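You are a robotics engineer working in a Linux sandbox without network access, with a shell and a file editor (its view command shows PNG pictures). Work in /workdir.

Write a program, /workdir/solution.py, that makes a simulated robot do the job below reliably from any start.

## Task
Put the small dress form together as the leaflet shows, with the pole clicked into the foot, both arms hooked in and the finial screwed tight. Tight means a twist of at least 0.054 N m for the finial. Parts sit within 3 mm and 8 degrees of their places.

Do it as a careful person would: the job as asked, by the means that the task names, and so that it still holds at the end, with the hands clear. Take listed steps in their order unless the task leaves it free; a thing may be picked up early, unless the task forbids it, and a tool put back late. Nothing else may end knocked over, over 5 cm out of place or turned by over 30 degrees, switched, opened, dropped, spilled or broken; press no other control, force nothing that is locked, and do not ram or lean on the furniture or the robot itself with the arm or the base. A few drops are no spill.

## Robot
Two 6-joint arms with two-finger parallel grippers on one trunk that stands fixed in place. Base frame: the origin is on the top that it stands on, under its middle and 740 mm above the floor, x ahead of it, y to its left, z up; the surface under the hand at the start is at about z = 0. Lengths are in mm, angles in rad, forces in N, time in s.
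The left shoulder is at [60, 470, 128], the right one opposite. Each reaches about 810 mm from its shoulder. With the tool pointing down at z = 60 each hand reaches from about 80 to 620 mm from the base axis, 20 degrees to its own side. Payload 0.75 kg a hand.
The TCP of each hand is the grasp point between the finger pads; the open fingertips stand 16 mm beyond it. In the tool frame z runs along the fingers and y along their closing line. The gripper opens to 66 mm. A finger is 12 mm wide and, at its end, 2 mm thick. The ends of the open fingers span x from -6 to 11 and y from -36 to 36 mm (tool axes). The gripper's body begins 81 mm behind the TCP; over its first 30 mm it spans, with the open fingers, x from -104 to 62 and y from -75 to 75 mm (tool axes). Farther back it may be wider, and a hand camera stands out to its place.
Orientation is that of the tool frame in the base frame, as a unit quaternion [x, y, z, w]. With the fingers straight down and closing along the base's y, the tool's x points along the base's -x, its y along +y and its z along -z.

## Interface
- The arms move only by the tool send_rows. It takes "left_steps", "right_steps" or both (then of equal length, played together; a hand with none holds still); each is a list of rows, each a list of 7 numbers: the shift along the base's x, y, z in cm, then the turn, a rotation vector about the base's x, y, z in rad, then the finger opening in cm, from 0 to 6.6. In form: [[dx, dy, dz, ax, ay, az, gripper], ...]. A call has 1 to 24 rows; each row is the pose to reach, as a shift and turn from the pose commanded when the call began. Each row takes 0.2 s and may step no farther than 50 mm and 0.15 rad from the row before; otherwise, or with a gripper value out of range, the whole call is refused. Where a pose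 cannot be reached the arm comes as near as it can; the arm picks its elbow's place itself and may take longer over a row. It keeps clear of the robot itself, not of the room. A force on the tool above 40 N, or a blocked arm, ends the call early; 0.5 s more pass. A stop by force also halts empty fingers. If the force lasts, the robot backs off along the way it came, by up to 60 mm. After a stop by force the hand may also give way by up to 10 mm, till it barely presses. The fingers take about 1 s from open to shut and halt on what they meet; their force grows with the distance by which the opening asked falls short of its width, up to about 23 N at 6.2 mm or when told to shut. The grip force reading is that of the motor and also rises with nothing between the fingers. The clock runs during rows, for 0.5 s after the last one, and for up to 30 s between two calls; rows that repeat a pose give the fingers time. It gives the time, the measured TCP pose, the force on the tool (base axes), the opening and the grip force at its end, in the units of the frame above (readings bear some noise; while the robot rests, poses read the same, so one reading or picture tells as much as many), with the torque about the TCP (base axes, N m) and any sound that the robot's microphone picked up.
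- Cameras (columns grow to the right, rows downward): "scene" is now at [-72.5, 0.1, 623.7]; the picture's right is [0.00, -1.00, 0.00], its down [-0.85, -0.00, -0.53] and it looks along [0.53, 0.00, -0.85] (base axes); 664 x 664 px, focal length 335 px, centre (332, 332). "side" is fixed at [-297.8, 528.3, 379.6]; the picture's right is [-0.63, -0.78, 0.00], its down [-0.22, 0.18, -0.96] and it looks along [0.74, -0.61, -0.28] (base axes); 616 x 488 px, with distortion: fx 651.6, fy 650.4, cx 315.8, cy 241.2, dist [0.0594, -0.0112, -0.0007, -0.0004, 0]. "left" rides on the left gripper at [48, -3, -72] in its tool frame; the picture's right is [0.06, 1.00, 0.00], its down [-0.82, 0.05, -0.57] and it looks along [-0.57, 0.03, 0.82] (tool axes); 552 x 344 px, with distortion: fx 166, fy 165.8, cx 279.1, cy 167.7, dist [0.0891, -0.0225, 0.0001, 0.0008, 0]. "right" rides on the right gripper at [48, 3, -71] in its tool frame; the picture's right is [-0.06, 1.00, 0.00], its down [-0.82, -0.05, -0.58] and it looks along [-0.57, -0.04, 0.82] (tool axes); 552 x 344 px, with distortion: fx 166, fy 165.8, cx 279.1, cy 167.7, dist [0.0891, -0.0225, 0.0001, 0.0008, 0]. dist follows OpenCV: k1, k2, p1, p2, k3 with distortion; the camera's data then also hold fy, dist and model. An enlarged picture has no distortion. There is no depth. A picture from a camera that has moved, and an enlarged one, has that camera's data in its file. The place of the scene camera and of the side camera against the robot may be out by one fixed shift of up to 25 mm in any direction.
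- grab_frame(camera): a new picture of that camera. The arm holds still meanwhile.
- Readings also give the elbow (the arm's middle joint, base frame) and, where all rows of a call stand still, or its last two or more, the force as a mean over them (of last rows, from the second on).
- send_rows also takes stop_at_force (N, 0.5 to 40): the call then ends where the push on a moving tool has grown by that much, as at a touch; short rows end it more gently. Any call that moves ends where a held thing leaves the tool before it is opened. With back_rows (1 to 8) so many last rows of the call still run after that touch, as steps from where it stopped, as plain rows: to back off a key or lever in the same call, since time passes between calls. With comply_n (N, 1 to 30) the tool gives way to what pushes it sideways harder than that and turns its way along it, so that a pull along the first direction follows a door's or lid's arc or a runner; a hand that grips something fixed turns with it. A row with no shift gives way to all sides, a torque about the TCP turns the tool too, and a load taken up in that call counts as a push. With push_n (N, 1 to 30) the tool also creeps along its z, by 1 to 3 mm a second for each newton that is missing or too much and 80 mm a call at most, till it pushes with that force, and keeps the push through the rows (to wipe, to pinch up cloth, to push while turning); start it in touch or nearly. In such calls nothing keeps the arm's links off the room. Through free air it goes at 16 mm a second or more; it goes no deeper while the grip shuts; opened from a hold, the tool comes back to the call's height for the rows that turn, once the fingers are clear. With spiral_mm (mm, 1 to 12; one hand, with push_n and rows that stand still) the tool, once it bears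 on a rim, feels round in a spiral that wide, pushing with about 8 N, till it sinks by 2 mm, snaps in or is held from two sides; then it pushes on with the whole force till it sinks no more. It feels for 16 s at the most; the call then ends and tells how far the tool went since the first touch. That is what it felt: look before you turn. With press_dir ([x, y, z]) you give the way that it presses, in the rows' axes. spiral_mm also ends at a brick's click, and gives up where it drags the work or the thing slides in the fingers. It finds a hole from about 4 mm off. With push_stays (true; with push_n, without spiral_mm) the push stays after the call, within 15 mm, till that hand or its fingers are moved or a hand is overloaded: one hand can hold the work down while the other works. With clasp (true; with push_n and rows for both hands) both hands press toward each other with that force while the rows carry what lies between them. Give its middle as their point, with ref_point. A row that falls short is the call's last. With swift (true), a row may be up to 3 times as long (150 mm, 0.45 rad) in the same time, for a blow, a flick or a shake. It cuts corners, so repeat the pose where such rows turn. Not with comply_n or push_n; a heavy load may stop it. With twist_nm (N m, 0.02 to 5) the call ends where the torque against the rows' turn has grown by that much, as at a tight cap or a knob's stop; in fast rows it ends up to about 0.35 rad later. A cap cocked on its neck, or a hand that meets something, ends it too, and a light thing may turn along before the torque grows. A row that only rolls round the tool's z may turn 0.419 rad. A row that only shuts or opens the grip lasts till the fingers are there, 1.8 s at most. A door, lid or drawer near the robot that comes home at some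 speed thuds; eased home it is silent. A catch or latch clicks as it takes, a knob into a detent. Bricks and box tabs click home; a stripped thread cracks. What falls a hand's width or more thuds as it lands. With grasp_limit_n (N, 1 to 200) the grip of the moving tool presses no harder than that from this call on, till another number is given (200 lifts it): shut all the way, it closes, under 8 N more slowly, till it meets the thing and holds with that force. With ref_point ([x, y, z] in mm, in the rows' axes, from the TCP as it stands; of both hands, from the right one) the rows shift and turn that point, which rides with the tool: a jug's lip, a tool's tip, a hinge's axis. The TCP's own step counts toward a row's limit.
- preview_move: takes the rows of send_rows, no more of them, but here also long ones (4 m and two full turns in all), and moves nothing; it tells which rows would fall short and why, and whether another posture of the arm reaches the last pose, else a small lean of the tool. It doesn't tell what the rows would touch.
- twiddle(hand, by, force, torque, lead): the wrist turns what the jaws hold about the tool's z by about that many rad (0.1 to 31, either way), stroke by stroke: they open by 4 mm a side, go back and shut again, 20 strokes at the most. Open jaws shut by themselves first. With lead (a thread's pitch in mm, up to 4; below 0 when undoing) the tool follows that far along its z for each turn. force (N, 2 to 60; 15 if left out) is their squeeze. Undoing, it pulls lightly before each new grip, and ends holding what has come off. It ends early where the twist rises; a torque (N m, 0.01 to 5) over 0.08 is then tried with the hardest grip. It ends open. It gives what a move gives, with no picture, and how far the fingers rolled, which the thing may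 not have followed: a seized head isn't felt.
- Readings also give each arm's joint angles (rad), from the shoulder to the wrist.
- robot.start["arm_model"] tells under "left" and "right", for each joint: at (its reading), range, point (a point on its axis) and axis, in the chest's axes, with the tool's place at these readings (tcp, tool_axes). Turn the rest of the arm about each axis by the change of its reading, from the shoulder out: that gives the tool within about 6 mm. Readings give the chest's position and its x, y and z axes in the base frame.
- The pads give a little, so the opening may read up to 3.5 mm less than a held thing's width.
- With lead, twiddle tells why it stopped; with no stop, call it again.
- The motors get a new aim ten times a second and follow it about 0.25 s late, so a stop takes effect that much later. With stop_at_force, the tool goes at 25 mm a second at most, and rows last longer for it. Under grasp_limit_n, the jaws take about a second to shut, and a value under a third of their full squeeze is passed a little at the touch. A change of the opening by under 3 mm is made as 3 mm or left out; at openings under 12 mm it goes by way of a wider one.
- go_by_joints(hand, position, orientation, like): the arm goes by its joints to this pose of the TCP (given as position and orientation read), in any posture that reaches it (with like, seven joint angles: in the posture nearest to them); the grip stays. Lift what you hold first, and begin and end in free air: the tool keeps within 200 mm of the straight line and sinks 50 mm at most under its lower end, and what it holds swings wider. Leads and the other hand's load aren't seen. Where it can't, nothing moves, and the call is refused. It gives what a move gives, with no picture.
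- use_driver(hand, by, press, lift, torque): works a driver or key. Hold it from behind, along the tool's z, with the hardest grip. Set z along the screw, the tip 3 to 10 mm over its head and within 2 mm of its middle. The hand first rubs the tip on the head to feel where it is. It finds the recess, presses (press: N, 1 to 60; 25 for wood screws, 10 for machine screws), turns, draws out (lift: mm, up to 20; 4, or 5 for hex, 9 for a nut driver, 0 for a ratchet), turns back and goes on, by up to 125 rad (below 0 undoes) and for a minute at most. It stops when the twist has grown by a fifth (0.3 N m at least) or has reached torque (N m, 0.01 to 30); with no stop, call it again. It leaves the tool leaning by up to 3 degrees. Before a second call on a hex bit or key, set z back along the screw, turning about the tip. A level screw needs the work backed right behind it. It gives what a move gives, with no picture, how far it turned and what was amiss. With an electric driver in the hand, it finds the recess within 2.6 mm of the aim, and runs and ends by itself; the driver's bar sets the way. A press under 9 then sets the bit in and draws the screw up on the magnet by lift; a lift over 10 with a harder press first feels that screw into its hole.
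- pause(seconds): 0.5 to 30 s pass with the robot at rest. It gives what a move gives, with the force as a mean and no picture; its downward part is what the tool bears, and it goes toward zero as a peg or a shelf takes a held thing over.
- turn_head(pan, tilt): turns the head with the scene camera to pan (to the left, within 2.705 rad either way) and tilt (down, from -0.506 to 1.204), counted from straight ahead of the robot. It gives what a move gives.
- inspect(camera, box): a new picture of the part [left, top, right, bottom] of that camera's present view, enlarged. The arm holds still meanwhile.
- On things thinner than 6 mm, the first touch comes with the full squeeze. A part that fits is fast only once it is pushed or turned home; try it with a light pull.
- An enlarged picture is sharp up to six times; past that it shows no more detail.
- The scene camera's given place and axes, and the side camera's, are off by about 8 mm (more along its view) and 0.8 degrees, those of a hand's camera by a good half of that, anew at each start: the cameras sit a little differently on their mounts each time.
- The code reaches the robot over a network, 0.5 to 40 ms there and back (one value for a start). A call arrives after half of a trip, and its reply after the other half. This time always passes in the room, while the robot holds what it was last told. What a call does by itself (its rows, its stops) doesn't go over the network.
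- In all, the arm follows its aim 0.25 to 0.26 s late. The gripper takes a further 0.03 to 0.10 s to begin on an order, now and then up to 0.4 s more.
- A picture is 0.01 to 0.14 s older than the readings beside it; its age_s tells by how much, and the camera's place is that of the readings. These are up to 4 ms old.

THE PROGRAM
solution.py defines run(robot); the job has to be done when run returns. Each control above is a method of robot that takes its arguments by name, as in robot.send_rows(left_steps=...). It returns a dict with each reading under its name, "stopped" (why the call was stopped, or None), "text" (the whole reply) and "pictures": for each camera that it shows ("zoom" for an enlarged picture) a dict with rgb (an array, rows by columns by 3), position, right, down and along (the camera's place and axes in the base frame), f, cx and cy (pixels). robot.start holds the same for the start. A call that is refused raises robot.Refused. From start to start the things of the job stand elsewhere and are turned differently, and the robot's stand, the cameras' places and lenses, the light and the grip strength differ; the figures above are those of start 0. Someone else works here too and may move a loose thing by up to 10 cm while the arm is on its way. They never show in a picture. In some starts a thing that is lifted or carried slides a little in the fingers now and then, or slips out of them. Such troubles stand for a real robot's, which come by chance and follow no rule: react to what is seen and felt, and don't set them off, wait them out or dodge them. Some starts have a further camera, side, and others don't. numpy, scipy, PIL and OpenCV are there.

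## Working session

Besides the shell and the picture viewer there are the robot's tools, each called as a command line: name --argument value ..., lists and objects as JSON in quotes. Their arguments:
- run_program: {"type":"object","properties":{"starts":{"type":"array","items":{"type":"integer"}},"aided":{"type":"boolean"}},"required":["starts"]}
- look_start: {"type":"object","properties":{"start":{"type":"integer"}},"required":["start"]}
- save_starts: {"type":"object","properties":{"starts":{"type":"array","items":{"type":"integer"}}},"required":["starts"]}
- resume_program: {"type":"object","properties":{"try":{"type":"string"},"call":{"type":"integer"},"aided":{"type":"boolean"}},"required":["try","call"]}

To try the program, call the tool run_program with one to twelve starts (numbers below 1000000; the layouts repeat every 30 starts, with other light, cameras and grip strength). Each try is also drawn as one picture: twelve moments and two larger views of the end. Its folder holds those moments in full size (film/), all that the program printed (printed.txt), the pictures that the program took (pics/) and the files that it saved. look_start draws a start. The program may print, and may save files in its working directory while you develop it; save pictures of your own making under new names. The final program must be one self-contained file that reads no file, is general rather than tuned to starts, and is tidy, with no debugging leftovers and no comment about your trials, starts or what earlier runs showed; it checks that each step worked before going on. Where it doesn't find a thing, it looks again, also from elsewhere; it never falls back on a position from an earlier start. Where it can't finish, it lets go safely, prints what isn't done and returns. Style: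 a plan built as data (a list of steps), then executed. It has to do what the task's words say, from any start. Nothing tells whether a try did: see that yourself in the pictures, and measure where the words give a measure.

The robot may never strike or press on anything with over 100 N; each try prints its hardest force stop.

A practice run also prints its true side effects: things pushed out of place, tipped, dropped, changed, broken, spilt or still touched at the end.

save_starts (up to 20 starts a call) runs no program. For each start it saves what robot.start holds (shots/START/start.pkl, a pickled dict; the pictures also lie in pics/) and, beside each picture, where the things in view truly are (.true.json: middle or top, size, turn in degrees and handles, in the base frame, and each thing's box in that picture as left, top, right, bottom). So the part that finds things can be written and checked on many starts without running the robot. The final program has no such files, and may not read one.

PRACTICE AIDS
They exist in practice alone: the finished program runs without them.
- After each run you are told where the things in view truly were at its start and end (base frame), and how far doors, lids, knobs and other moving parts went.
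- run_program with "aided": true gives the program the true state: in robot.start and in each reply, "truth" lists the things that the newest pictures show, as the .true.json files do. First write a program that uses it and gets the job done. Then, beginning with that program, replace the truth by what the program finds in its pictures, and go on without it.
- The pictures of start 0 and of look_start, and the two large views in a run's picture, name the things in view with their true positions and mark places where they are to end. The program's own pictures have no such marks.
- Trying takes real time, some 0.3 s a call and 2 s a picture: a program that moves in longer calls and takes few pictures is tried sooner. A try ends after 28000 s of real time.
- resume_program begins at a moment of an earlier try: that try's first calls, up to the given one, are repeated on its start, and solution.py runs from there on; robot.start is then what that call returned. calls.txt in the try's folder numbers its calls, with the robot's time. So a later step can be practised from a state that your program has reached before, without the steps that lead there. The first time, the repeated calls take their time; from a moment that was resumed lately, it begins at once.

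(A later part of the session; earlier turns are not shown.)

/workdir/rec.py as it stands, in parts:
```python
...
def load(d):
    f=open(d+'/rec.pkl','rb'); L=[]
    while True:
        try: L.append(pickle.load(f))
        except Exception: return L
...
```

```bash
cd /workdir && cat full.py lib.py devc.py rec.py t_multi.py mont.py truth.py; ls runs | tail -20; df -h /workdir | tail -1
```

```text
exec(open('/workdir/lib.py').read()); exec(open('/workdir/devc.py').read()); DUMP.append(1)
import traceback
FROM=None; UPTO=99
def brief(robot,foot):
    return [(t['name'][:8],(np.array(t['centre'])-foot).astype(int).tolist(),t['tilt'],int(t['yaw'])) for t in robot.truth.values()]
def trouble_hook(w,step):
    log('TROUBLE in',step[0],'call',w.rig.robot.n); log(brief(w.rig.robot,w.foot0)); save_state(w,'t%d'%w.rig.robot.n)
def run(robot):
    first=0
    if FROM: robot,w=resume(robot,FROM[0]); first=FROM[1]; w.foot0=w.__dict__.get('foot0',np.zeros(3))
    else:
        robot=Recorder(robot); w=Builder(robot); w.foot0=foot_of(robot) if 'truth' in robot.start else np.zeros(3)
    for n,step in list(enumerate(PLAN))[first:UPTO]:
        log('=====',n,step[0],'call',robot.n,'cpu',round(time.process_time()-T0),'real',round(time.time()-T1))
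        try: ok=carry_out(w,step)
        except Exception: traceback.print_exc(file=sys.stdout); return
        if n==1 and 'truth' in robot.start: log('CHECK',check(w.bench,robot.start['truth'],w.foot0))
        if not ok: log('GAVE UP',step[0]); succeeds(w,'let go',Builder.stand_down); return
        if n>=3: save_state(w,'p%d'%(n+1))
    log('DONE',robot.n,round(time.time()-T1))
import glob,pickle,sys,time; sys.path.insert(0,"/workdir")
for _f in sorted(glob.glob('/workdir/src/*.py')): exec(compile(open(_f).read(),_f,'exec'))
from PIL import Image
from mont import mont
np.set_printoptions(precision=2,suppress=True,linewidth=200)
def campose(p):
    R=np.array([p['right'],p['down'],p['along']]).T; u,_,vt=np.linalg.svd(R); return pose(p['position'],u@vt)
def pinhole(p): return p
def dots(view,pts,col=(0,255,0),im=None,S=2):
    if im is None: im=cv2.resize(view.rgb.astype(np.uint8),None,fx=S,fy=S,interpolation=cv2.INTER_CUBIC)
    pts=np.asarray(pts)
    if len(pts)==0: return im
    uv=view.project(pts)[view.depth(pts)>5] if pts.shape[1]==3 else pts
    for u in uv[view.inside(uv)]: cv2.circle(im,tuple(np.round(((u+.5)*S-.5)*16).astype(int).tolist()),16,col,-1,cv2.LINE_AA,4)
    return im
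def overlay(view,shape,place,blockers=(),im=None,S=2,col=(0,255,0)):
    return dots(view,seen_pieces(shape,place,view,blockers)[1],col,im,S)
def crop(view,im,pts,S=2,pad=25,size=400):
    uv=(view.project(pts)+.5)*S; lo=uv.min(0)-pad;hi=uv.max(0)+pad;c=(lo+hi)/2;h=(hi-lo).max()/2
    return Image.fromarray(im).crop(tuple(int(x) for x in(*(c-h),*(c+h)))).resize((size,size),Image.LANCZOS)
DEV=[]
T0=time.process_time(); T1=time.time()
def log(*a): print(*[np.round(x,1).tolist() if isinstance(x,np.ndarray) else round(float(x),2) if isinstance(x,float) else x for x in a],flush=True)
NSHOW=[0]; DUMP=[]
def show(views,fits,blockers):
    ims=[]
    for k,v in enumerate(views):
        im=None
        for (p,f),col in zip(fits,((0,255,0),(255,0,255),(0,255,255))): im=overlay(v,p.shape,shifted(f.place,f.shifts[k]),blockers,im,1,col)
        ims.append(Image.fromarray(im))
    if DUMP: pickle.dump((NSHOW[0]+1,[(cv2.imencode('.png',v.rgb.astype(np.uint8))[1],v.f,v.centre,v.camera) for v in views],[(p.name,f.place,f.shifts,f.share) for p,f in fits],[h.corners for h in blockers]),open('fits.pkl','ab'))
    NSHOW[0]+=1; mont(ims,'fit%03d.jpg'%NSHOW[0],len(ims),1)
    print('[f%d]'%NSHOW[0],end='')
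# dev helpers on top of lib (exec after lib)
from rec import *
def truth_place(t,foot):
    return np.array(t['centre'])-foot
def foot_of(robot): return np.array([t for t in robot.start['truth'] if 'foot' in t['name']][0]['centre'])*(1,1,0)
def park(rig):
    for arm in rig.arms:
        u=arm.joints.copy(); u[1]-=.25
        rig.follow(arm,[arm.joints,u,arm.readings_for(aimed((230,arm.sign*400,330),0,0))]); rig.anchor(arm); arm.park=arm.joints
    rig.note(rig.robot.turn_head(pan=0.0,tilt=1.0)); rig.place_scene_camera()
def check(bench,truth,foot):
    out=[]
    for k,p in bench.parts.items():
        T=[t for t in truth if p.name in t['name']]
        if p.place is None: out.append(k+' MISSING'); continue
        if not T: out.append(k+' ?'); continue
        t=min(T,key=lambda t:norm(t['centre']-foot-p.centre())); e=p.centre()-(t['centre']-foot)
        dy=wrap(yaw_of(p.place)-t['yaw']*DEG,2*np.pi/p.fold)/DEG if k!='finial' and 'arm' not in k else 0
        dt=lean_of(p.place)/DEG-t['tilt']
        if norm(e)>1.6 or abs(dy)>2 or abs(dt)>3: out.append('%s %s yaw %.0f tilt %.0f/%d'%(k,e.round(1),dy,lean_of(p.place)/DEG,t['tilt']))
    return out
def pack(v): return dict(rgb=v.rgb.astype(np.uint8),f=v.f,cx=v.centre[0]+.5,cy=v.centre[1]+.5),v.camera
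def save_state(w,name):
    """everything the worker knows, to go on from with resume_program"""
    r=w.rig.robot; w.rig.robot=None
    st=dict(arms=[{k:v for k,v in a.__dict__.items() if k!='load'} for a in w.arms],loads=[next((k for k,p in w.parts.items() if p is a.load),None) for a in w.arms],
      foot0=getattr(w,'foot0',None),places={k:(p.place,p.fitted) for k,p in w.parts.items()},cam=w.rig.scene_camera,fixed=[h.corners for h in w.bench.fixed],plain=w.rig.plain,
      homes=[w.homes[a] for a in w.arms],start={k:v for k,v in r.start.items()},call=r.n)
    w.rig.robot=r; pickle.dump(st,open(name+'.state','wb')); log('STATE',name,'call',r.n)
def load_state(robot,f,cls=None):
    st=pickle.load(open('/workdir/runs/'+f+'.state','rb')); robot.start=st['start']; robot.n=st.get('call',0); w=(cls or Builder)(robot)
    for a,d,l,h in zip(w.arms,st['arms'],st['loads'],st['homes']): a.__dict__.update(d); a.load=w.parts.get(l); w.homes[a]=h
    for k,p in w.parts.items(): p.place,p.fitted=st['places'][k]
    w.rig.scene_camera=st['cam']; w.bench.fixed=[Hull(c) for c in st['fixed']]; w.foot0=st.get('foot0',np.array((380,-40,0))); w.rig.plain=st['plain']
    return w

def tr(robot,foot,*names): return [(t['name'][:8],(np.array(t['centre'])-foot).tolist(),t['tilt'],t['yaw']) for t in robot.last.get('truth',[]) if any(n in t['name'] for n in names)]
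def resume(robot,f):
    now=robot.start; robot=Recorder(robot); w=load_state(robot,f); w.rig.note(now); return robot,w
def load_fits(d):
    f=open('/workdir/runs/'+d+'/fits.pkl','rb'); out={}
    while True:
        try: n,vs,fs,bl=pickle.load(f)
        except EOFError: return out
        out[n]=(vs,fs,bl)
def unpack(rec):
    vs,fs,bl=rec; return [View(dict(rgb=cv2.imdecode(b,1),f=f,cx=c[0]+.5,cy=c[1]+.5),cam) for b,f,c,cam in vs],fs,[Hull(c) for c in bl]
import pickle,glob,numpy as np,copy,os
from PIL import Image
def strip(r):
    r=dict(r); r['pictures']={k:{a:b for a,b in p.items() if a!='rgb'} for k,p in r.get('pictures',{}).items()}; return r
class Recorder:
    def __init__(s,robot):
        s._r=robot; s.start=robot.start; s.Refused=robot.Refused; s.n=0; s.f=open('rec.pkl','wb'); s.last=robot.start; s.truth={}
        pickle.dump(('start',{},strip(robot.start)),s.f)
    def __getattr__(s,name):
        def call(**k):
            s.n+=1
            try: r=getattr(s._r,name)(**k)
            except s.Refused as e: pickle.dump((name,k,{'refused':str(e)}),s.f); s.f.flush(); raise
            pickle.dump((name,k,strip(r)),s.f); s.f.flush(); s.last=r
            for t in r.get('truth',[]):
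                if 'leaflet' not in t['name']: s.truth[t['name'],sum(u['name']==t['name'] and u['centre']<t['centre'] for u in r['truth'])]=t
            return r
        return call
def load(d):
    f=open(d+'/rec.pkl','rb'); L=[]
    while True:
        try: L.append(pickle.load(f))
        except Exception: return L
class End(BaseException): pass
class Replay:
    class Refused(Exception): pass
    def __init__(s,d,stop=10**9):
        s.d=d; s.L=load(d); s.n=0; s.stop=stop; s.files={}
        for f in sorted(glob.glob(d+'/pics/*.png'),key=lambda f:int(os.path.basename(f).split('_')[0])): s.files.setdefault(os.path.basename(f).split('_')[1][:-4],[]).append(f)
        s.start=s.fill(s.L[0][2]); s.last=s.start
    def fill(s,r):
        r=copy.deepcopy(r)
        for k,p in r['pictures'].items(): s.file=s.files[k].pop(0); p['rgb']=np.array(Image.open(s.file).convert('RGB'))
        return r
    def __getattr__(s,name):
        def call(**k):
            s.n+=1
            if s.n>=min(len(s.L),s.stop): raise End()
            n,kk,r=s.L[s.n]
            if n!=name: print('replay diverged at',s.n,n,name); raise End()
            if 'refused' in r: raise s.Refused(r['refused'])
            s.last=s.fill(r); return s.last
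        return call
exec(open('/workdir/lib.py').read()); exec(open('/workdir/devc.py').read())
_c=cuts; CUT=[];pos=[0]
def cuts2(l):
    if pos[0]>=len(CUT): CUT.append(_c(l))
    pos[0]+=1; return CUT[pos[0]-1]
def multi(make,p0,name,runs,psig=1.5,reaches=(2.5,1.5,1,.7,.5,.4,.4),most=30):
    global cuts
    K=kit(); data=[]
    for d in runs:
        for n,rec in load_fits(d).items():
            if any(f[0]==name for f in rec[1]) and len(data)<most:
                views,fs,bl=unpack(rec); f=[f for f in fs if f[0]==name][0]
                for g in fs:
                    if g is not f: bl+= [p for p in K.values() if p.name==g[0]][0].hulls(g[1])
                data.append([views,f[1].copy(),f[2].copy(),bl,f[1]])
    CUT.clear(); cuts=cuts2; p=np.array(p0,float); n=len(p)
    def mk(p): pos[0]=0; return make(p)
    for reach in reaches:
        s=mk(p); ds=[(mk(p+.01*e).pieces[:,:3]-s.pieces[:,:3])/.01 for e in np.eye(n)]
        N=n+sum(6+d[2].size for d in data); R=[];m=[];sg=[]; o=n; sig=[np.ones(n)*psig]; off=[p-p0]
        for views,place,sh,bl,prior in data:
            for k,v in enumerate(views):
                idx,pts,tg,dk=seen_pieces(s,shifted(place,sh[k]),v,bl)
                if len(idx)<3: continue
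                sc=v.f/v.depth(pts).mean(); nr,ms,st=find_edges(v,pts,tg,dk,max(1.5,reach*sc)); g=st>.012
                sl=v.slopes(pts[g],nr[g]); row=np.zeros((g.sum(),N))
                row[:,o:o+6]=np.c_[sl,np.cross(pts[g]-place[:3,3],sl)]
                for j in range(n): row[:,j]=np.sum(sl*(ds[j][idx[g]]@place[:3,:3].T),1)
                row[:,o+6+3*k:o+9+3*k]=sl
                R.append(row);m.append(ms[g]);sg.append(np.hypot(.35,.1*sc*max(1,reach))*np.sqrt(1+.03/st[g])/np.sqrt(s.pieces[idx[g],16]))
            sig+=[spread(1.5,3),np.repeat([1.5,.3][:len(views)],3)]; off+=[gap(place,prior),sh.ravel()]; o+=6+sh.size
        inf=np.diag(np.concatenate(sig)**-2.); R=np.vstack(R);m=np.concatenate(m);sg=np.concatenate(sg)
        st,H=solve_step(R,m,sg,np.concatenate(off),inf); p=p+st[:n]; o=n
        for d in data: d[1]=nudge(d[1],st[o:o+6]); d[2]=d[2]+st[o+6:o+6+d[2].size].reshape(-1,3); o+=6+d[2].size
    s=mk(p); cuts=_c
    print(name,len(data),'fits, inliers %.2f'%np.mean(np.abs(m-R@st)<1.5*sg)); print(' p ',p); print(' sd',np.sqrt(np.diag(np.linalg.inv(H+inf)))[:n])
    return p,s,data
def blk(rings,band=None,holes=((0,9.6),)):
    s=Shape().loft(rings)
    if band: s.band(rings,*band)
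    for x,w in holes: s.hole(x,rings[-1][0],w)
    return s
def parm(p):
    limb=[(p[0],p[1],p[1]),(p[2],p[3],p[3]),(-29,p[4],p[4]),(p[5],p[6],p[6]),(7.5,p[7],p[7])]; be=pose(-EX*p[8])
    s=Shape().loft(limb,24,be,rims=(.5,0)).band(limb,p[9],p[10],24,be); r=p[11];h=p[12]
    s.loft([(0,.3,.3),(.3*r,.72*r,.72*r),(r,r,r),(h-r,r,r),(h-.3*r,.72*r,.72*r),(h,.3,.3)],16,pose(EX*p[13]),(0,0),(p[14],p[15]))
    return s.loft([(p[16],p[17],p[17]),(p[18],p[19],p[19]),(0,p[19],p[19])],4,rims=(0,0))
if __name__=='__main__':
    p,s,data=multi(parm,[-103,3.7,-99,6.7,9.3,3,9.5,5.3,24.4,-90,-86,3,8,-11,17,6,-16,2,-15,3],'padded arm',['024_start0'])
    ims=[]
    for views,place,sh,bl,_ in data:
        for k,v in enumerate(views):
            pl=shifted(place,sh[k]); pts=apply(pl,box((-36,12),(-10,10),(-18,10)).corners)
            if v.sees(pts).mean()<.9 or len(seen_pieces(s,pl,v,bl)[0])<70: continue
            ims.append(crop(v,overlay(v,s,pl,bl,None,1,(255,0,0)),pts,1,5,300))
    mont(ims[::2][:8],'m1.png',4,1)
    multi(lambda p:blk([(0,p[0],p[1]),(p[2],p[3],p[4]),(p[8],p[5],p[6])],None,[(0,9.6),(p[7],p[9]),(-p[7],p[9])]),[40,28,16,44,23,43,16,31,27,6.6],'shoulder block',['024_start0'])
    multi(lambda p:blk([(0,p[0],p[1]),(p[4],p[2],p[3])]),[16.5,15.5,12,12,22],'neck block',['024_start0'])
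    multi(lambda p:blk([(0,p[0],p[0]),(p[1],p[2],p[2])]),[13.5,9,13.5],'neck plate',['024_start0'])
import sys
from PIL import Image
def mont(files,out,cols=2,scale=1.0):
    ims=[Image.open(f).convert('RGB') if isinstance(f,str) else f for f in files]
    ims=[m.resize((int(m.width*scale),int(m.height*scale)),Image.LANCZOS) for m in ims]
    w=max(m.width for m in ims);h=max(m.height for m in ims)
    rows=(len(ims)+cols-1)//cols
    W=Image.new('RGB',(w*cols,h*rows))
    for i,m in enumerate(ims): W.paste(m,(w*(i%cols),h*(i//cols)))
    W.save(out)
if __name__=='__main__':
    mont(sys.argv[4:],sys.argv[1],int(sys.argv[2]),float(sys.argv[3]))
import json,glob,pickle,numpy as np
def truth(s):
    T={}
    for cam in ['scene','side','left','right']:
        try: d=json.load(open(f'/workdir/shots/{s}/pics/000_{cam}.true.json'))
        except Exception: continue
        for t in d['things']:
            key=(t['name'],tuple(t['centre']))
            T.setdefault(key,t)
    return list(T.values())
015_start21
015_start25
015_start29
015_start7
016_start0
017_start0
018_start0
019_start0
020_start0
021_start0
022_start0
023_start0
024_start0
025_start0
026_start0
027_start0
028_start0
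029_start1
029_start2
029_start3
/dev/vda        252G  3.4G   78G   5% /
```

```bash
cd /workdir && grep -n "press\|HEARD\|=====\|STATE" runs/029_start1/printed.txt | head -60; echo; sed -n 1,60p runs/029_start2/printed.txt | cut -c1-260
```

```text
1:===== 0 find the board call 0 cpu 1 real 1
2:===== 1 find the parts call 10 cpu 2 real 14
16:===== 2 measure the left arm call 24 cpu 46 real 90
18:===== 3 measure the right arm call 49 cpu 48 real 134
20:STATE p4 call 73
21:===== 4 click the pole into the foot call 73 cpu 49 real 168
35:[f6]press 8 {'comply_n': 2} None None [-7.6, 10.0, 10.4] [0.6, -3.1, 94.0]
36:press 11 {'comply_n': 2} None None [-1.4, 5.4, 13.6] [0.8, -3.1, 93.8]
37:press 14 {'comply_n': 2} None None [-4.4, 10.0, 15.7] [0.8, -3.3, 93.7]
38:press 17 {'comply_n': 2} None None [-5.3, 11.1, 19.0] [0.7, -4.3, 92.9]
39:HEARD snap
40:press 20 {'comply_n': 2} None snap [-5.0, 7.7, 18.2] [0.3, -7.3, 86.1]
42:[f7]STATE p5 call 125
43:===== 5 slide on the stem call 125 cpu 51 real 243
58:[f14]STATE p6 call 184
59:===== 6 slide on the hip block call 184 cpu 53 real 318
77:[f22]STATE p7 call 248
78:===== 7 slide on the waist block call 248 cpu 55 real 405
93:[f29]STATE p8 call 293
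94:===== 8 slide on the chest block call 293 cpu 57 real 461
109:[f36]STATE p9 call 343
110:===== 9 slide on the shoulder block call 343 cpu 59 real 522
125:[f43]STATE p10 call 388
126:===== 10 hook in the first arm call 388 cpu 61 real 582
151:[f55]STATE p11 call 467
152:===== 11 hook in the second arm call 467 cpu 67 real 683
173:STATE t514 call 514
190:[f70]STATE p12 call 558
191:===== 12 slide on the neck block call 558 cpu 75 real 805
206:[f77]STATE p13 call 606
207:===== 13 slide on the neck plate call 606 cpu 77 real 853
221:[f84]STATE p14 call 649
222:===== 14 set the finial on the pole call 649 cpu 79 real 900
228:STATE t657 call 657
247:[f93]STATE p15 call 709
248:===== 15 screw the finial tight call 709 cpu 83 real 958
302:STATE t1343 call 1343
312:STATE p16 call 1469
313:===== 16 check the form call 1469 cpu 91 real 3301
319:STATE p17 call 1476

===== 0 find the board call 0 cpu 1 real 1
===== 1 find the parts call 11 cpu 2 real 15
pole in holder 0.81
found 0 foot 0.9 [0.5, -0.0, 31.1] 0.15
found 1 waist block 0.94 [79.7, -165.8, 22.9] 0.21
found 1 hip block 0.92 [-64.4, 256.6, 28.5] 0.11
found 1 neck plate 0.99 [119.2, 180.9, 13.4] 0.1
found 1 padded arm 0.92 [-100.0, -2.0, 18.1] 87.89
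found 1 shoulder block 0.91 [46.0, 285.9, 22.7] 0.07
found 1 neck block 0.95 [-262.1, 31.3, 11.0] 0.36
found 1 padded arm 0.91 [84.9, 2.2, 18.5] 88.56
found 1 wooden stem 0.9 [-119.9, -131.0, 24.0] 0.21
found 1 finial 0.96 [88.2, -278.8, 21.6] 0.15
found 3 chest block 0.68 [18.6, -300.4, 26.5] 2.95
CHECK ['pole [-0.6  0.4  0. ] yaw 8 tilt 1/0', 'second arm [-1.1  0.2  1.5] yaw 0 tilt 89/88']
===== 2 measure the left arm call 28 cpu 59 real 111
calibrated left 7 7 [-0.2, 0.3, -0.4, 0.0, -0.6, -3.2]
===== 3 measure the right arm call 52 cpu 60 real 149
calibrated right 7 7 [0.1, 0.2, -0.0, -0.3, 0.3, 2.2]
STATE p4 call 78
===== 4 click the pole into the foot call 78 cpu 62 real 186
plan pole [('left', 'goal', 9, [-0.01, -0.82, -0.57])]
spot pole 0.78 [0.8, -0.6, -0.2, -0.0, -0.1, 0.6] [2.4, 0.6, 1.7]
[f1]spot pole 0.89 [0.6, 0.4, 0.0, -0.1, 0.6, -0.1] [1.5, 1.1, 0.0]
[f2]take pole opening 8.0 9.0
regard pole 0.68 [3.8, -3.2, 0.1, -0.7, -5.2, -0.0] [-1.4, 4.4, 1.4]
[f3]STOPPED left stopped in row 17 (left hand): the arm was blocked; the commanded pose is now the measured one [-0.3, -2.8, -4.1] None
click the pole into the foot: the left arm was stopped on its way: stopped in row 17 (left hand): the arm was blocked; the commanded pose is now the measured one
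TROUBLE in click the pole into the foot call 103
[('wooden s', [-186, -254, 24], 0, -172), ('hip bloc', [-213, 137, 28], 0, -160), ('waist bl', [17, -246, 23], 0, 75), ('chest bl', [-14, -391, 26], 0, 99), ('shoulder', [-112, 189, 23], 0, -119), ('neck blo', [-311, 12, 11], 0, 70), ('neck pla', [-18, 101, 14
STATE t103 call 103
STOPPED left stopped in row 3 (left hand): the force on the tool passed its limit at 40 N (the readings are from after the stop); the commanded pose is now the measured one [-6.2, 11.7, -1.3] None
get clear: the left arm was stopped on its way: stopped in row 3 (left hand): the force on the tool passed its limit at 40 N (the readings are from after the stop); the commanded pose is now the measured one
STOPPED left stopped in row 3 (left hand): the force on the tool passed its limit at 40 N (the readings are from after the stop); the commanded pose is now the measured one [-10.3, 18.5, -2.5] None
click the pole into the foot: the left arm was stopped on its way: stopped in row 3 (left hand): the force on the tool passed its limit at 40 N (the readings are from after the stop); the commanded pose is now the measured one
TROUBLE in click the pole into the foot call 109
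[('wooden s', [-189, -226, 24], 0, -172), ('hip bloc', [-215, 165, 28], 0, -160), ('waist bl', [14, -218, 23], 0, 75), ('chest bl', [-17, -363, 26], 0, 99), ('shoulder', [-114, 217, 23], 0, -119), ('neck blo', [-312, 12, 11], 0, 71), ('neck pla', [-21, 129, 14
STATE t109 call 109
STRAY foot
STRAY padded arm
STRAY padded arm
STRAY finial
STRAY wooden stem
STRAY hip block
STRAY waist block
STRAY chest block
STRAY shoulder block
STRAY neck block
STRAY neck plate
found 0 foot 0.91 [-103.2, -66.2, 31.3] 0.15
found 1 shoulder block 0.96 [-119.8, 223.0, 22.6] 0.0
found 1 waist block 0.93 [10.4, -210.5, 23.0] 0.34
found 1 neck plate 0.98 [-25.9, 136.3, 13.5] 0.26
found 1 neck block 1.0 [-311.6, 12.2, 11.2] 0.41
found 1 padded arm 0.91 [-199.2, -90.4, 15.1] 86.78
found 1 wooden stem 0.91 [-188.2, -224.0, 15.4] 0.32
found 1 finial 0.97 [43.5, -319.0, 21.6] 0.17
found 1 chest block 0.87 [-215.1, 173.9, 16.0] 0.37
found 1 padded arm 0.79 [-20.8, -45.2, 18.5] 87.95
plan pole [('left', 'goal', 8, [0.17, -0.75, -0.64])]
```

```bash
cd /workdir && sed -n 1,140p runs/029_start3/printed.txt | cut -c1-220
```

```text
===== 0 find the board call 0 cpu 1 real 1
===== 1 find the parts call 11 cpu 2 real 15
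pole in holder 0.9
found 0 foot 0.92 [0.1, 0.0, 31.4] 0.16
found 1 padded arm 0.97 [-99.7, -2.1, 17.8] 88.27
found 1 hip block 0.94 [-49.1, 287.6, 28.3] 0.08
found 1 waist block 0.94 [120.8, -273.7, 22.8] 0.18
found 1 shoulder block 0.94 [46.1, 241.9, 22.5] 0.13
found 1 neck plate 0.99 [36.2, 104.9, 13.5] 0.09
found 1 neck block 0.91 [-144.8, 116.0, 20.1] 0.16
found 1 padded arm 0.85 [85.4, 2.3, 18.3] 87.02
found 1 finial 0.93 [-3.9, -213.9, 21.6] 0.12
found 1 wooden stem 0.84 [-109.8, -125.0, 23.9] 0.29
found 1 chest block 0.79 [-91.9, -257.9, 26.1] 0.12
CHECK []
===== 2 measure the left arm call 30 cpu 43 real 92
calibrated left 7 7 [0.1, -0.3, 0.0, -0.4, 1.1, 1.7]
===== 3 measure the right arm call 55 cpu 44 real 135
calibrated right 7 7 [-0.1, 0.2, -0.1, 0.4, 1.3, -1.3]
STATE p4 call 79
===== 4 click the pole into the foot call 79 cpu 45 real 170
plan pole [('left', 'goal', 9, [0.0, -0.82, -0.57])]
spot pole 0.88 [0.0, -0.1, 0.3, -0.0, -0.0, -0.0] [1.3, -0.3, 1.3]
[f1]spot pole 0.97 [0.3, -0.1, 0.0, 0.0, -0.1, -0.0] [0.7, -0.4, 0.0]
[f2]take pole opening 8.1 9.0
regard pole 0.92 [0.0, -0.5, -0.1, -0.6, -0.2, 0.1] [0.3, -0.2, -0.8]
[f3]regard pole 0.91 [0.5, 2.5, 0.7, 1.6, -0.4, -0.1] [-0.3, -0.2, -0.9]
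regard foot 0.91 [-0.9, 0.4, -0.0, 0.0, 0.2, -0.3] [-0.3, -0.2, -0.9]
[f4]line up 0 [-1.9, -1.3, -12.2] 0.51
regard pole 0.9 [0.4, 0.0, -0.3, -0.0, -0.1, -0.0] [-0.6, -0.4, -0.8]
regard foot 0.92 [-0.1, 0.0, -0.0, 0.0, 0.1, 0.1] [-0.6, -0.4, -0.8]
[f5]sink 22 [0.1, 0.3, 20.5, 0.3, -0.0, -0.0] [-4.5, 10.7, 2.9]
sink -3 [0.6, -0.9, 1.5, -0.7, -0.0, 0.4] [-0.2, 2.4, 9.0]
regard pole 0.85 [-1.1, 0.8, 0.0, 0.9, -0.1, 0.1] [0.6, -0.3, -0.0]
[f6]press 8 {'comply_n': 2} None None [-5.1, 11.3, 13.8] [-0.5, -0.9, 95.8]
press 11 {'comply_n': 2} None None [-2.8, 11.6, 14.7] [-0.4, -0.7, 95.5]
press 14 {'comply_n': 2} None None [-4.6, 9.0, 16.2] [-0.3, -0.1, 95.2]
press 17 {'comply_n': 2} None None [-5.7, 10.9, 21.9] [-0.2, -0.8, 94.7]
HEARD snap
press 20 {'comply_n': 2} None snap [-7.5, 11.8, 25.6] [-0.6, -2.6, 88.4]
sits pole 0.87 [0.2, -0.6, 0.4, -0.1, -0.1, -0.2]
[f7]STATE p5 call 127
===== 5 slide on the stem call 127 cpu 47 real 247
plan wooden stem [('right', 'goal', 32, [-0.41, 0.71, -0.57])]
spot wooden stem 0.9 [-0.3, -0.1, -0.4, 0.2, -0.1, -0.0] [-0.0, 0.3, 0.4]
[f8]spot wooden stem 0.99 [-0.0, 0.1, 0.0, -0.1, 0.2, 0.1] [-0.1, 0.2, 0.2]
[f9]take wooden stem opening 30.2 32.0
regard wooden stem 0.97 [-0.3, 0.1, 0.8, 0.2, 0.2, 0.2] [0.3, 0.0, -0.7]
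[f10]regard wooden stem 0.98 [0.1, -0.0, -0.9, 0.2, -0.1, 0.5] [-0.0, 0.4, 0.2]
regard pole 0.79 [-0.0, -0.0, 0.0, -0.0, 0.0, -0.1] [-0.0, 0.4, 0.2]
[f11]line up 0 [0.2, 1.1, -10.0] 0.51
regard wooden stem 0.98 [0.1, -0.0, 0.2, 0.1, 0.0, -0.2] [-0.1, 0.6, 0.1]
regard pole 0.77 [-0.2, 0.0, 0.0, -0.0, 0.0, -0.0] [-0.1, 0.6, 0.1]
[f12]sink 179 [0.1, 0.3, 180.5, 0.0, -0.0, 0.2] [2.0, 3.0, 7.4]
sink -3 [0.5, -0.2, 0.4, 0.1, 0.1, -0.3] [-6.1, -10.0, 5.1]
regard wooden stem 0.96 [-0.1, 0.1, 0.4, 0.1, -1.5, 0.4] [0.2, 0.6, -0.6]
[f13]sits wooden stem 0.95 [0.1, -0.1, 0.4, 0.2, -0.0, 0.5]
[f14]STATE p6 call 178
===== 6 slide on the hip block call 178 cpu 49 real 329
plan hip block [('left', 'goal', 58, [0.0, -0.82, -0.57])]
spot hip block 0.9 [-1.2, 0.3, -0.2, -0.0, 0.1, -0.1] [0.2, 0.1, -0.4]
[f15]spot hip block 0.97 [0.0, 0.0, -0.0, -0.4, 0.4, 0.0] [0.1, 0.0, -0.6]
[f16]take hip block opening 56.2 58.0
regard hip block 0.96 [0.0, 0.3, 0.1, 0.1, -0.0, 0.3] [0.0, -0.3, -0.2]
[f17]regard hip block 0.96 [0.0, 0.7, 0.1, -0.5, -0.1, -0.4] [-0.3, -0.2, 0.1]
regard pole 0.8 [-0.3, 0.0, 0.0, 0.0, 0.0, 0.0] [-0.3, -0.2, 0.1]
[f18]line up 0 [1.0, -0.3, -12.8] 0.49
regard hip block 0.94 [-0.3, 0.1, 0.7, 0.2, 0.1, 0.5] [0.0, -0.4, -0.8]
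regard pole 0.78 [-0.2, 0.0, 0.0, 0.0, -0.0, 0.0] [0.0, -0.4, -0.8]
[f19]sink 149 [-0.0, -0.1, 151.6, -0.0, 0.1, -0.1] [-1.1, -0.4, 5.2]
sink -3 [0.6, 0.3, 0.7, -0.7, -0.3, 0.3] [0.0, -2.1, 6.3]
regard hip block 0.94 [-0.2, 0.1, -0.0, 0.7, -0.1, -0.2] [0.2, -0.4, -0.8]
[f20]sits hip block 0.92 [0.4, 0.1, 0.6, 0.3, 0.1, -0.1]
[f21]STATE p7 call 231
===== 7 slide on the waist block call 231 cpu 51 real 412
plan waist block [('right', 'goal', 54, [-0.0, 0.64, -0.77])]
spot waist block 0.98 [-0.1, 0.3, -0.1, 0.2, 0.2, -0.0] [0.2, -0.2, 0.0]
[f22]spot waist block 0.92 [0.1, -0.1, -0.0, 0.0, 0.1, 0.0] [0.1, -0.2, -0.4]
[f23]take waist block opening 49.4 54.0
regard waist block 0.96 [0.4, 0.2, 0.1, 0.0, 0.0, 0.3] [0.1, -0.2, 0.1]
[f24]regard waist block 0.93 [-0.2, -0.1, 0.7, 0.1, 0.0, -0.1] [0.4, 0.3, -0.6]
regard pole 0.85 [0.2, -0.0, -0.0, -0.0, 0.0, 0.0] [0.4, 0.3, -0.6]
[f25]line up 0 [0.1, 1.5, -11.6] 0.16
regard waist block 0.91 [-0.2, -0.3, -0.4, -0.0, 0.0, 0.0] [0.6, 0.6, -0.2]
regard pole 0.77 [-0.0, -0.0, 0.0, -0.0, -0.0, 0.0] [0.6, 0.6, -0.2]
[f26]sink 112 [-0.0, 0.1, 113.4, 0.1, 0.1, -0.0] [3.5, 7.3, 5.6]
sink -3 [-0.5, 0.5, 0.1, 0.5, 0.2, -0.0] [4.8, 0.0, 13.1]
regard waist block 0.85 [0.4, 0.2, 0.4, -0.7, -0.0, -0.1] [0.3, -0.0, -0.5]
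[f27]sits waist block 0.85 [-0.3, 0.5, 0.9, -0.1, 0.0, -0.2]
[f28]STATE p8 call 278
===== 8 slide on the chest block call 278 cpu 53 real 468
plan chest block [('right', 'goal', 56, [-0.0, 0.57, -0.82])]
spot chest block 0.74 [-0.4, 0.2, 0.3, 0.1, 0.1, 0.0] [-0.5, 0.0, -0.5]
[f29]spot chest block 0.67 [-0.1, -0.0, -0.0, -0.0, -0.0, -0.0] [-0.3, -0.1, -0.6]
[f30]take chest block opening 54.3 56.0
regard chest block 0.72 [0.3, 0.2, 0.4, -0.0, -0.1, 0.1] [-0.3, -0.1, -0.4]
[f31]regard chest block 0.7 [-1.6, -0.1, 1.5, -0.1, 0.1, -0.1] [1.3, 0.2, -1.8]
regard pole 0.92 [-0.6, 0.1, -0.1, 0.0, -0.0, 0.1] [1.3, 0.2, -1.8]
[f32]line up 0 [1.6, 1.5, -12.3] 0.75
regard chest block 0.68 [1.1, 0.0, -1.7, -0.0, -0.0, 0.0] [0.2, 0.2, -0.1]
regard pole 0.91 [0.9, -0.0, -0.0, -0.0, 0.0, 0.0] [0.2, 0.2, -0.1]
[f33]sink 87 [0.3, 0.3, 85.5, 0.0, 0.1, -0.1] [7.7, 15.7, 7.4]
sink -3 [0.4, 1.3, 0.4, 0.7, -0.3, -0.1] [0.0, -2.8, 6.8]
regard chest block 0.62 [0.9, -0.5, -1.0, -0.7, -0.2, 0.3] [-0.8, -1.4, 1.3]
[f34]sits chest block 0.71 [-1.7, 0.6, 4.0, 0.3, -2.0, 0.7]
[f35]slide on the chest block: the chest block does not sit right
TROUBLE in slide on the chest block call 325
[('wooden s', [-1, 0, 69], 0, 0), ('hip bloc', [0, 0, 103], 0, -90), ('waist bl', [-1, 1, 136], 0, 90), ('chest bl', [0, 1, 166], 0, 90), ('shoulder', [45, 243, 23], 0, 89), ('neck blo', [-146, 116, 20], 0, 29), ('neck p
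STATE t325 call 325
sits chest block 0.79 [-1.8, 0.3, 4.3, -0.4, -2.5, -0.4]
[f36]sits chest block 0.79 [-1.8, 0.3, 4.3, -0.4, -2.5, -0.4]
[f37]found 3 chest block 0.69 [-111.1, -40.6, 37.5] 44.22
slide on the chest block: no grip brings the chest block to its place
TROUBLE in slide on the chest block call 388
[('wooden s', [-1, 0, 69], 0, 0), ('hip bloc', [0, 0, 103], 0, -90), ('waist bl', [-1, 1, 136], 0, 90), ('chest bl', [0, 1, 166], 0, 90), ('shoulder', [45, 243, 23], 0, 89), ('neck blo', [-146, 116, 20], 0, 29), ('neck p
STATE t388 call 388
STRAY chest block
sits chest block 0.79 [-1.8, 0.3, 4.3, -0.4, -2.5, -0.4]
[f38]sits chest block 0.79 [-1.8, 0.3, 4.3, -0.4, -2.5, -0.4]
[f39]found 3 chest block 0.59 [-102.3, -104.2, 37.4] 55.22
plan chest block [('right', 'goal', 56, [-0.0, 0.77, -0.64])]
spot chest block 0.06 [-2.3, 3.6, -1.0, 0.2, -0.8, -1.9] [1.2, -2.7, 0.6]
[f40]slide on the chest block: the chest block is not where it was
TROUBLE in slide on the chest block call 469
[('wooden s', [-1, 0, 69], 0, 0), ('hip bloc', [0, 0, 103], 0, -90), ('waist bl', [-1, 1, 136], 0, 90), ('chest bl', [0, 1, 166], 0, 90), ('shoulder', [45, 243, 23], 0, 89), ('neck blo', [-146, 116, 20], 0, 29), ('neck p
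STATE t469 call 469
STRAY chest block
sits chest block 0.79 [-1.8, 0.3, 4.3, -0.4, -2.5, -0.4]
[f41]sits chest block 0.78 [-1.8, 0.3, 4.3, -0.4, -2.5, -0.4]
[f42]found 3 chest block 0.57 [68.7, -75.6, 34.9] 155.25
plan chest block [('right', 'lying', 56, [0.71, -0.0, -0.71])]
spot chest block 0.11 [1.0, -0.2, -1.5, 3.1, -1.7, -10.8] [-1.4, 1.5, -2.1]
[f43]slide on the chest block: the chest block is not where it was
TROUBLE in slide on the chest block call 515
[('wooden s', [-1, 0, 69], 0, 0), ('hip bloc', [0, 0, 103], 0, -90), ('waist bl', [-1, 1, 136], 0, 90), ('chest bl', [0, 1, 166], 0, 90), ('shoulder', [45, 243, 23], 0, 89), ('neck blo', [-146, 116, 20], 0, 29), ('neck p
STATE t515 call 515
STRAY chest block
sits chest block 0.79 [-1.8, 0.3, 4.3, -0.4, -2.5, -0.4]
[f44]sits chest block 0.79 [-1.8, 0.3, 4.3, -0.4, -2.5, -0.4]
[f45]found 3 chest block 0.56 [70.9, -69.7, 29.2] 8.17
```

```bash
cd /workdir && cat > t13.py <<'E'
from rec import *
import sys
np.set_printoptions(precision=1,suppress=True,linewidth=220)
L=load('runs/'+sys.argv[1]); a,b=int(sys.argv[2]),int(sys.argv[3]); names=sys.argv[4:]
for n,(c,k,r) in enumerate(L):
    if a<=n<=b:
        side='left' if 'left_steps' in k else 'right' if 'right_steps' in k else k.get('hand')
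        if side:
            st=k.get(side+'_steps')
            print(n,c,side,len(st) if st else '',np.array(st[-1])*[10,10,10,57.3,57.3,57.3,10] if st else '',{x:y for x,y in k.items() if 'steps' not in x and x not in('position','orientation','hand')},'->',np.array(r.get(side+'_position',0)),'F',np.array(r.get(side+'_contact_force',0)),'w',r.get(side+'_gripper_width'),r.get(side+'_finger_force'),r.get('stopped') or '',r.get('heard') or '')
        else: print(n,c,k.get('camera'))
        for t in r.get('truth',[]):
            if any(x in t['name'] for x in names): print('       ',t['name'],t['centre'],t['tilt'],t['yaw'])
E
python3 t13.py 029_start2 82 104 pole foot; python3 -c "
from rec import *
L=load('runs/029_start2'); print(L[98][2]['text']); print([t for t in L[0][2]['truth'] if 'pole' in t['name']])"
```

```text
82 inspect scene
        square pole [485.0, 95.0, 123.0] 0 -90.0
83 inspect scene
        square pole [485.0, 95.0, 123.0] 0 -90.0
84 inspect scene
        square pole [485.0, 95.0, 123.0] 0 -90.0
85 send_rows left 24 [ 193.4 -262.9 -119.8    2.9  -47.8   11.    21. ] {} -> [418.1 144.5 210.4] F [-6.7 11.2 -3. ] w 20.8 0.1  
        square pole [485.0, 95.0, 123.0] 0 -90.0
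        dress form foot [380.0, -40.0, 32.0] 0 -90.0
86 send_rows left 8 [ 27.3 -51.8 -98.8   4.8  -6.7  -4.7  21. ] {} -> [446.6  91.8 110.4] F [-5.5 14.   1.2] w 20.8 0.0  
        square pole [485.0, 95.0, 123.0] 0 -90.0
        dress form foot [380.0, -40.0, 32.0] 0 -90.0
87 inspect left
        square pole [485.0, 95.0, 123.0] 0 -90.0
        dress form foot [380.0, -40.0, 32.0] 0 -90.0
88 inspect scene
        square pole [485.0, 95.0, 123.0] 0 -90.0
        dress form foot [380.0, -40.0, 32.0] 0 -90.0
89 send_rows left 1 [ 4.4  4.8 -0.3  0.5  0.4  1.4 21. ] {} -> [449.7  94.2 110.8] F [-7.2 14.   0.8] w 20.8 0.0  
        square pole [485.0, 95.0, 123.0] 0 -90.0
        dress form foot [380.0, -40.0, 32.0] 0 -90.0
90 send_rows left 5 [ 23.8   0.9 -14.9  -0.5  -0.4  -0.5  21. ] {} -> [472.2  96.8  96.2] F [-9.8 11.4  2.8] w 20.8 0.1  
        square pole [485.0, 95.0, 123.0] 0 -90.0
        dress form foot [380.0, -40.0, 32.0] 0 -90.0
91 send_rows left 1 [-1.8  0.1 -1.9  0.   0.4  0.4 21. ] {} -> [471.9  96.9  94.3] F [-8.  14.4  1.2] w 20.8 0.1  
        square pole [485.0, 95.0, 123.0] 0 -90.0
        dress form foot [380.0, -40.0, 32.0] 0 -90.0
92 send_rows left 6 [ 20.1   2.2 -11.4   0.4  -0.3  -0.6  21. ] {} -> [489.8  98.9  82.9] F [-9.1 11.5  3.4] w 20.8 0.2  
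        square pole [485.0, 95.0, 123.0] 0 -90.0
        dress form foot [380.0, -40.0, 32.0] 0 -90.0
93 inspect left
        square pole [485.0, 95.0, 123.0] 0 -90.0
        dress form foot [380.0, -40.0, 32.0] 0 -90.0
94 send_rows left 1 [-0.8  2.3 -5.  -0.1  1.1  0.3 21. ] {} -> [489.8  99.7  78.8] F [-7.1  8.   3.7] w 20.8 0.0  
        square pole [485.0, 95.0, 123.0] 0 -90.0
        dress form foot [380.0, -40.0, 32.0] 0 -90.0
95 send_rows left 1 [ 0.4  0.5 14.2 -1.4 -0.9  0.1 21. ] {} -> [490.3 100.   78.1] F [ 1.8 -3.3 -3.5] w 20.8 0.1  
        square pole [485.0, 95.0, 123.0] 0 -90.0
        dress form foot [380.0, -40.0, 32.0] 0 -90.0
96 send_rows left 1 [ 0.1 -0.4  2.1  0.3 -0.3 -0.1 21. ] {} -> [490.4 100.1  78.3] F [ 0.2 -0.7 -5.4] w 20.8 0.1  
        square pole [485.0, 95.0, 123.0] 0 -90.0
        dress form foot [380.0, -40.0, 32.0] 0 -90.0
97 send_rows left 1 [-0.2 -0.   0.4 -0.1 -0.1  0.  21. ] {} -> [491.   99.8  78.9] F [ 4.2 -7.2 -3.1] w 20.8 0.2  
        square pole [485.0, 95.0, 123.0] 0 -90.0
        dress form foot [380.0, -40.0, 32.0] 0 -90.0
98 send_rows left 2 [0. 0. 0. 0. 0. 0. 0.] {'grasp_limit_n': 200} -> [491.   99.7  79.2] F [ 2.8 -5.8  0. ] w 8.0 33.6  
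        square pole [485.0, 98.0, 123.0] 1 -89.0
        dress form foot [380.0, -40.0, 32.0] 0 -90.0
99 send_rows left 9 [-0.4  0.3 46.9 -0.4  0.1  0.2  0. ] {} -> [491.1  99.4 118.6] F [ 0.3  2.  -8.9] w 9.2 0.1  
        square pole [482.0, 95.0, 123.0] 2 -90.0
        dress form foot [380.0, -40.0, 32.0] 0 -90.0
100 inspect left
        square pole [482.0, 95.0, 123.0] 2 -90.0
        dress form foot [380.0, -40.0, 32.0] 0 -90.0
101 inspect scene
        square pole [482.0, 96.0, 123.0] 2 -89.0
        dress form foot [380.0, -40.0, 32.0] 0 -90.0
102 send_rows left 24 [-194.3 -146.2   79.1   -0.6   17.7  -74.7    0. ] {} -> [370.2   8.8 117.8] F [-0.3 -2.8 -4.1] w 9.1 33.4 stopped in row 17 (left hand): the arm was blocked; the commanded pose is now the measured one 
        square pole [361.0, 10.0, 124.0] 3 -78.0
        dress form foot [283.0, -141.0, 32.0] 0 -78.0
103 go_by_joints left   {} -> [370.3   8.9 117.8] F [ 2.9 -2.  -3. ] w 9.1 33.0  
        square pole [361.0, 10.0, 124.0] 3 -78.0
        dress form foot [283.0, -141.0, 32.0] 0 -78.0
104 send_rows left 2 [0. 0. 0. 0. 0. 0. 0.] {} -> [370.4   8.9 117.8] F [ 1.5 -2.5 -2.5] w 9.1 32.9  
        square pole [361.0, 10.0, 124.0] 3 -78.0
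        dress form foot [283.0, -141.0, 32.0] 0 -78.0
clock: 207.8
left_position: [491.0, 99.7, 79.2]
left_orientation: [-0.042, 0.885, 0.05, 0.462]
left_contact_force: [2.8, -5.8, 0.0]
left_mean force: [3.76, -6.47, -1.08]
left_torque: [0.14, -0.13, 0.16]
left_gripper_width: 8.0
left_finger_force: 33.6
left_joint angles: [0.974, 0.599, 0.0, 1.494, -1.166, 0.942, 1.758]
left_elbow: [182.8, 289.0, 342.0]
right_position: [228.2, -402.5, 330.3]
right_orientation: [0.003, 1.0, -0.002, 0.0]
right_contact_force: [3.9, 2.0, 3.2]
right_mean force: [4.19, 2.15, 2.86]
right_torque: [-0.01, -0.01, 0.06]
right_gripper_width: 66.0
right_finger_force: 0.2
right_joint angles: [0.386, -0.517, 0.0, 1.705, -0.003, 1.955, 0.389]
right_elbow: [-29.8, -505.9, 418.2]
left joints allow a turn about the tool's z of: [4.712, -1.222]
chest position: [-0.1, -0.2, 128.1]
chest axes: [[1.0, 0.0, 0.0], [0.0, 1.0, 0.0], [0.0, 0.0, 1.0]]
head pan, tilt: [0.0, 1.0]
[{'name': 'square pole', 'centre': [485.0, 95.0, 123.0], 'size': [9.0, 9.0, 228.0], 'yaw': -90.0, 'tilt': 0, 'foot_top_z': [9.0, 237.0]}]
```

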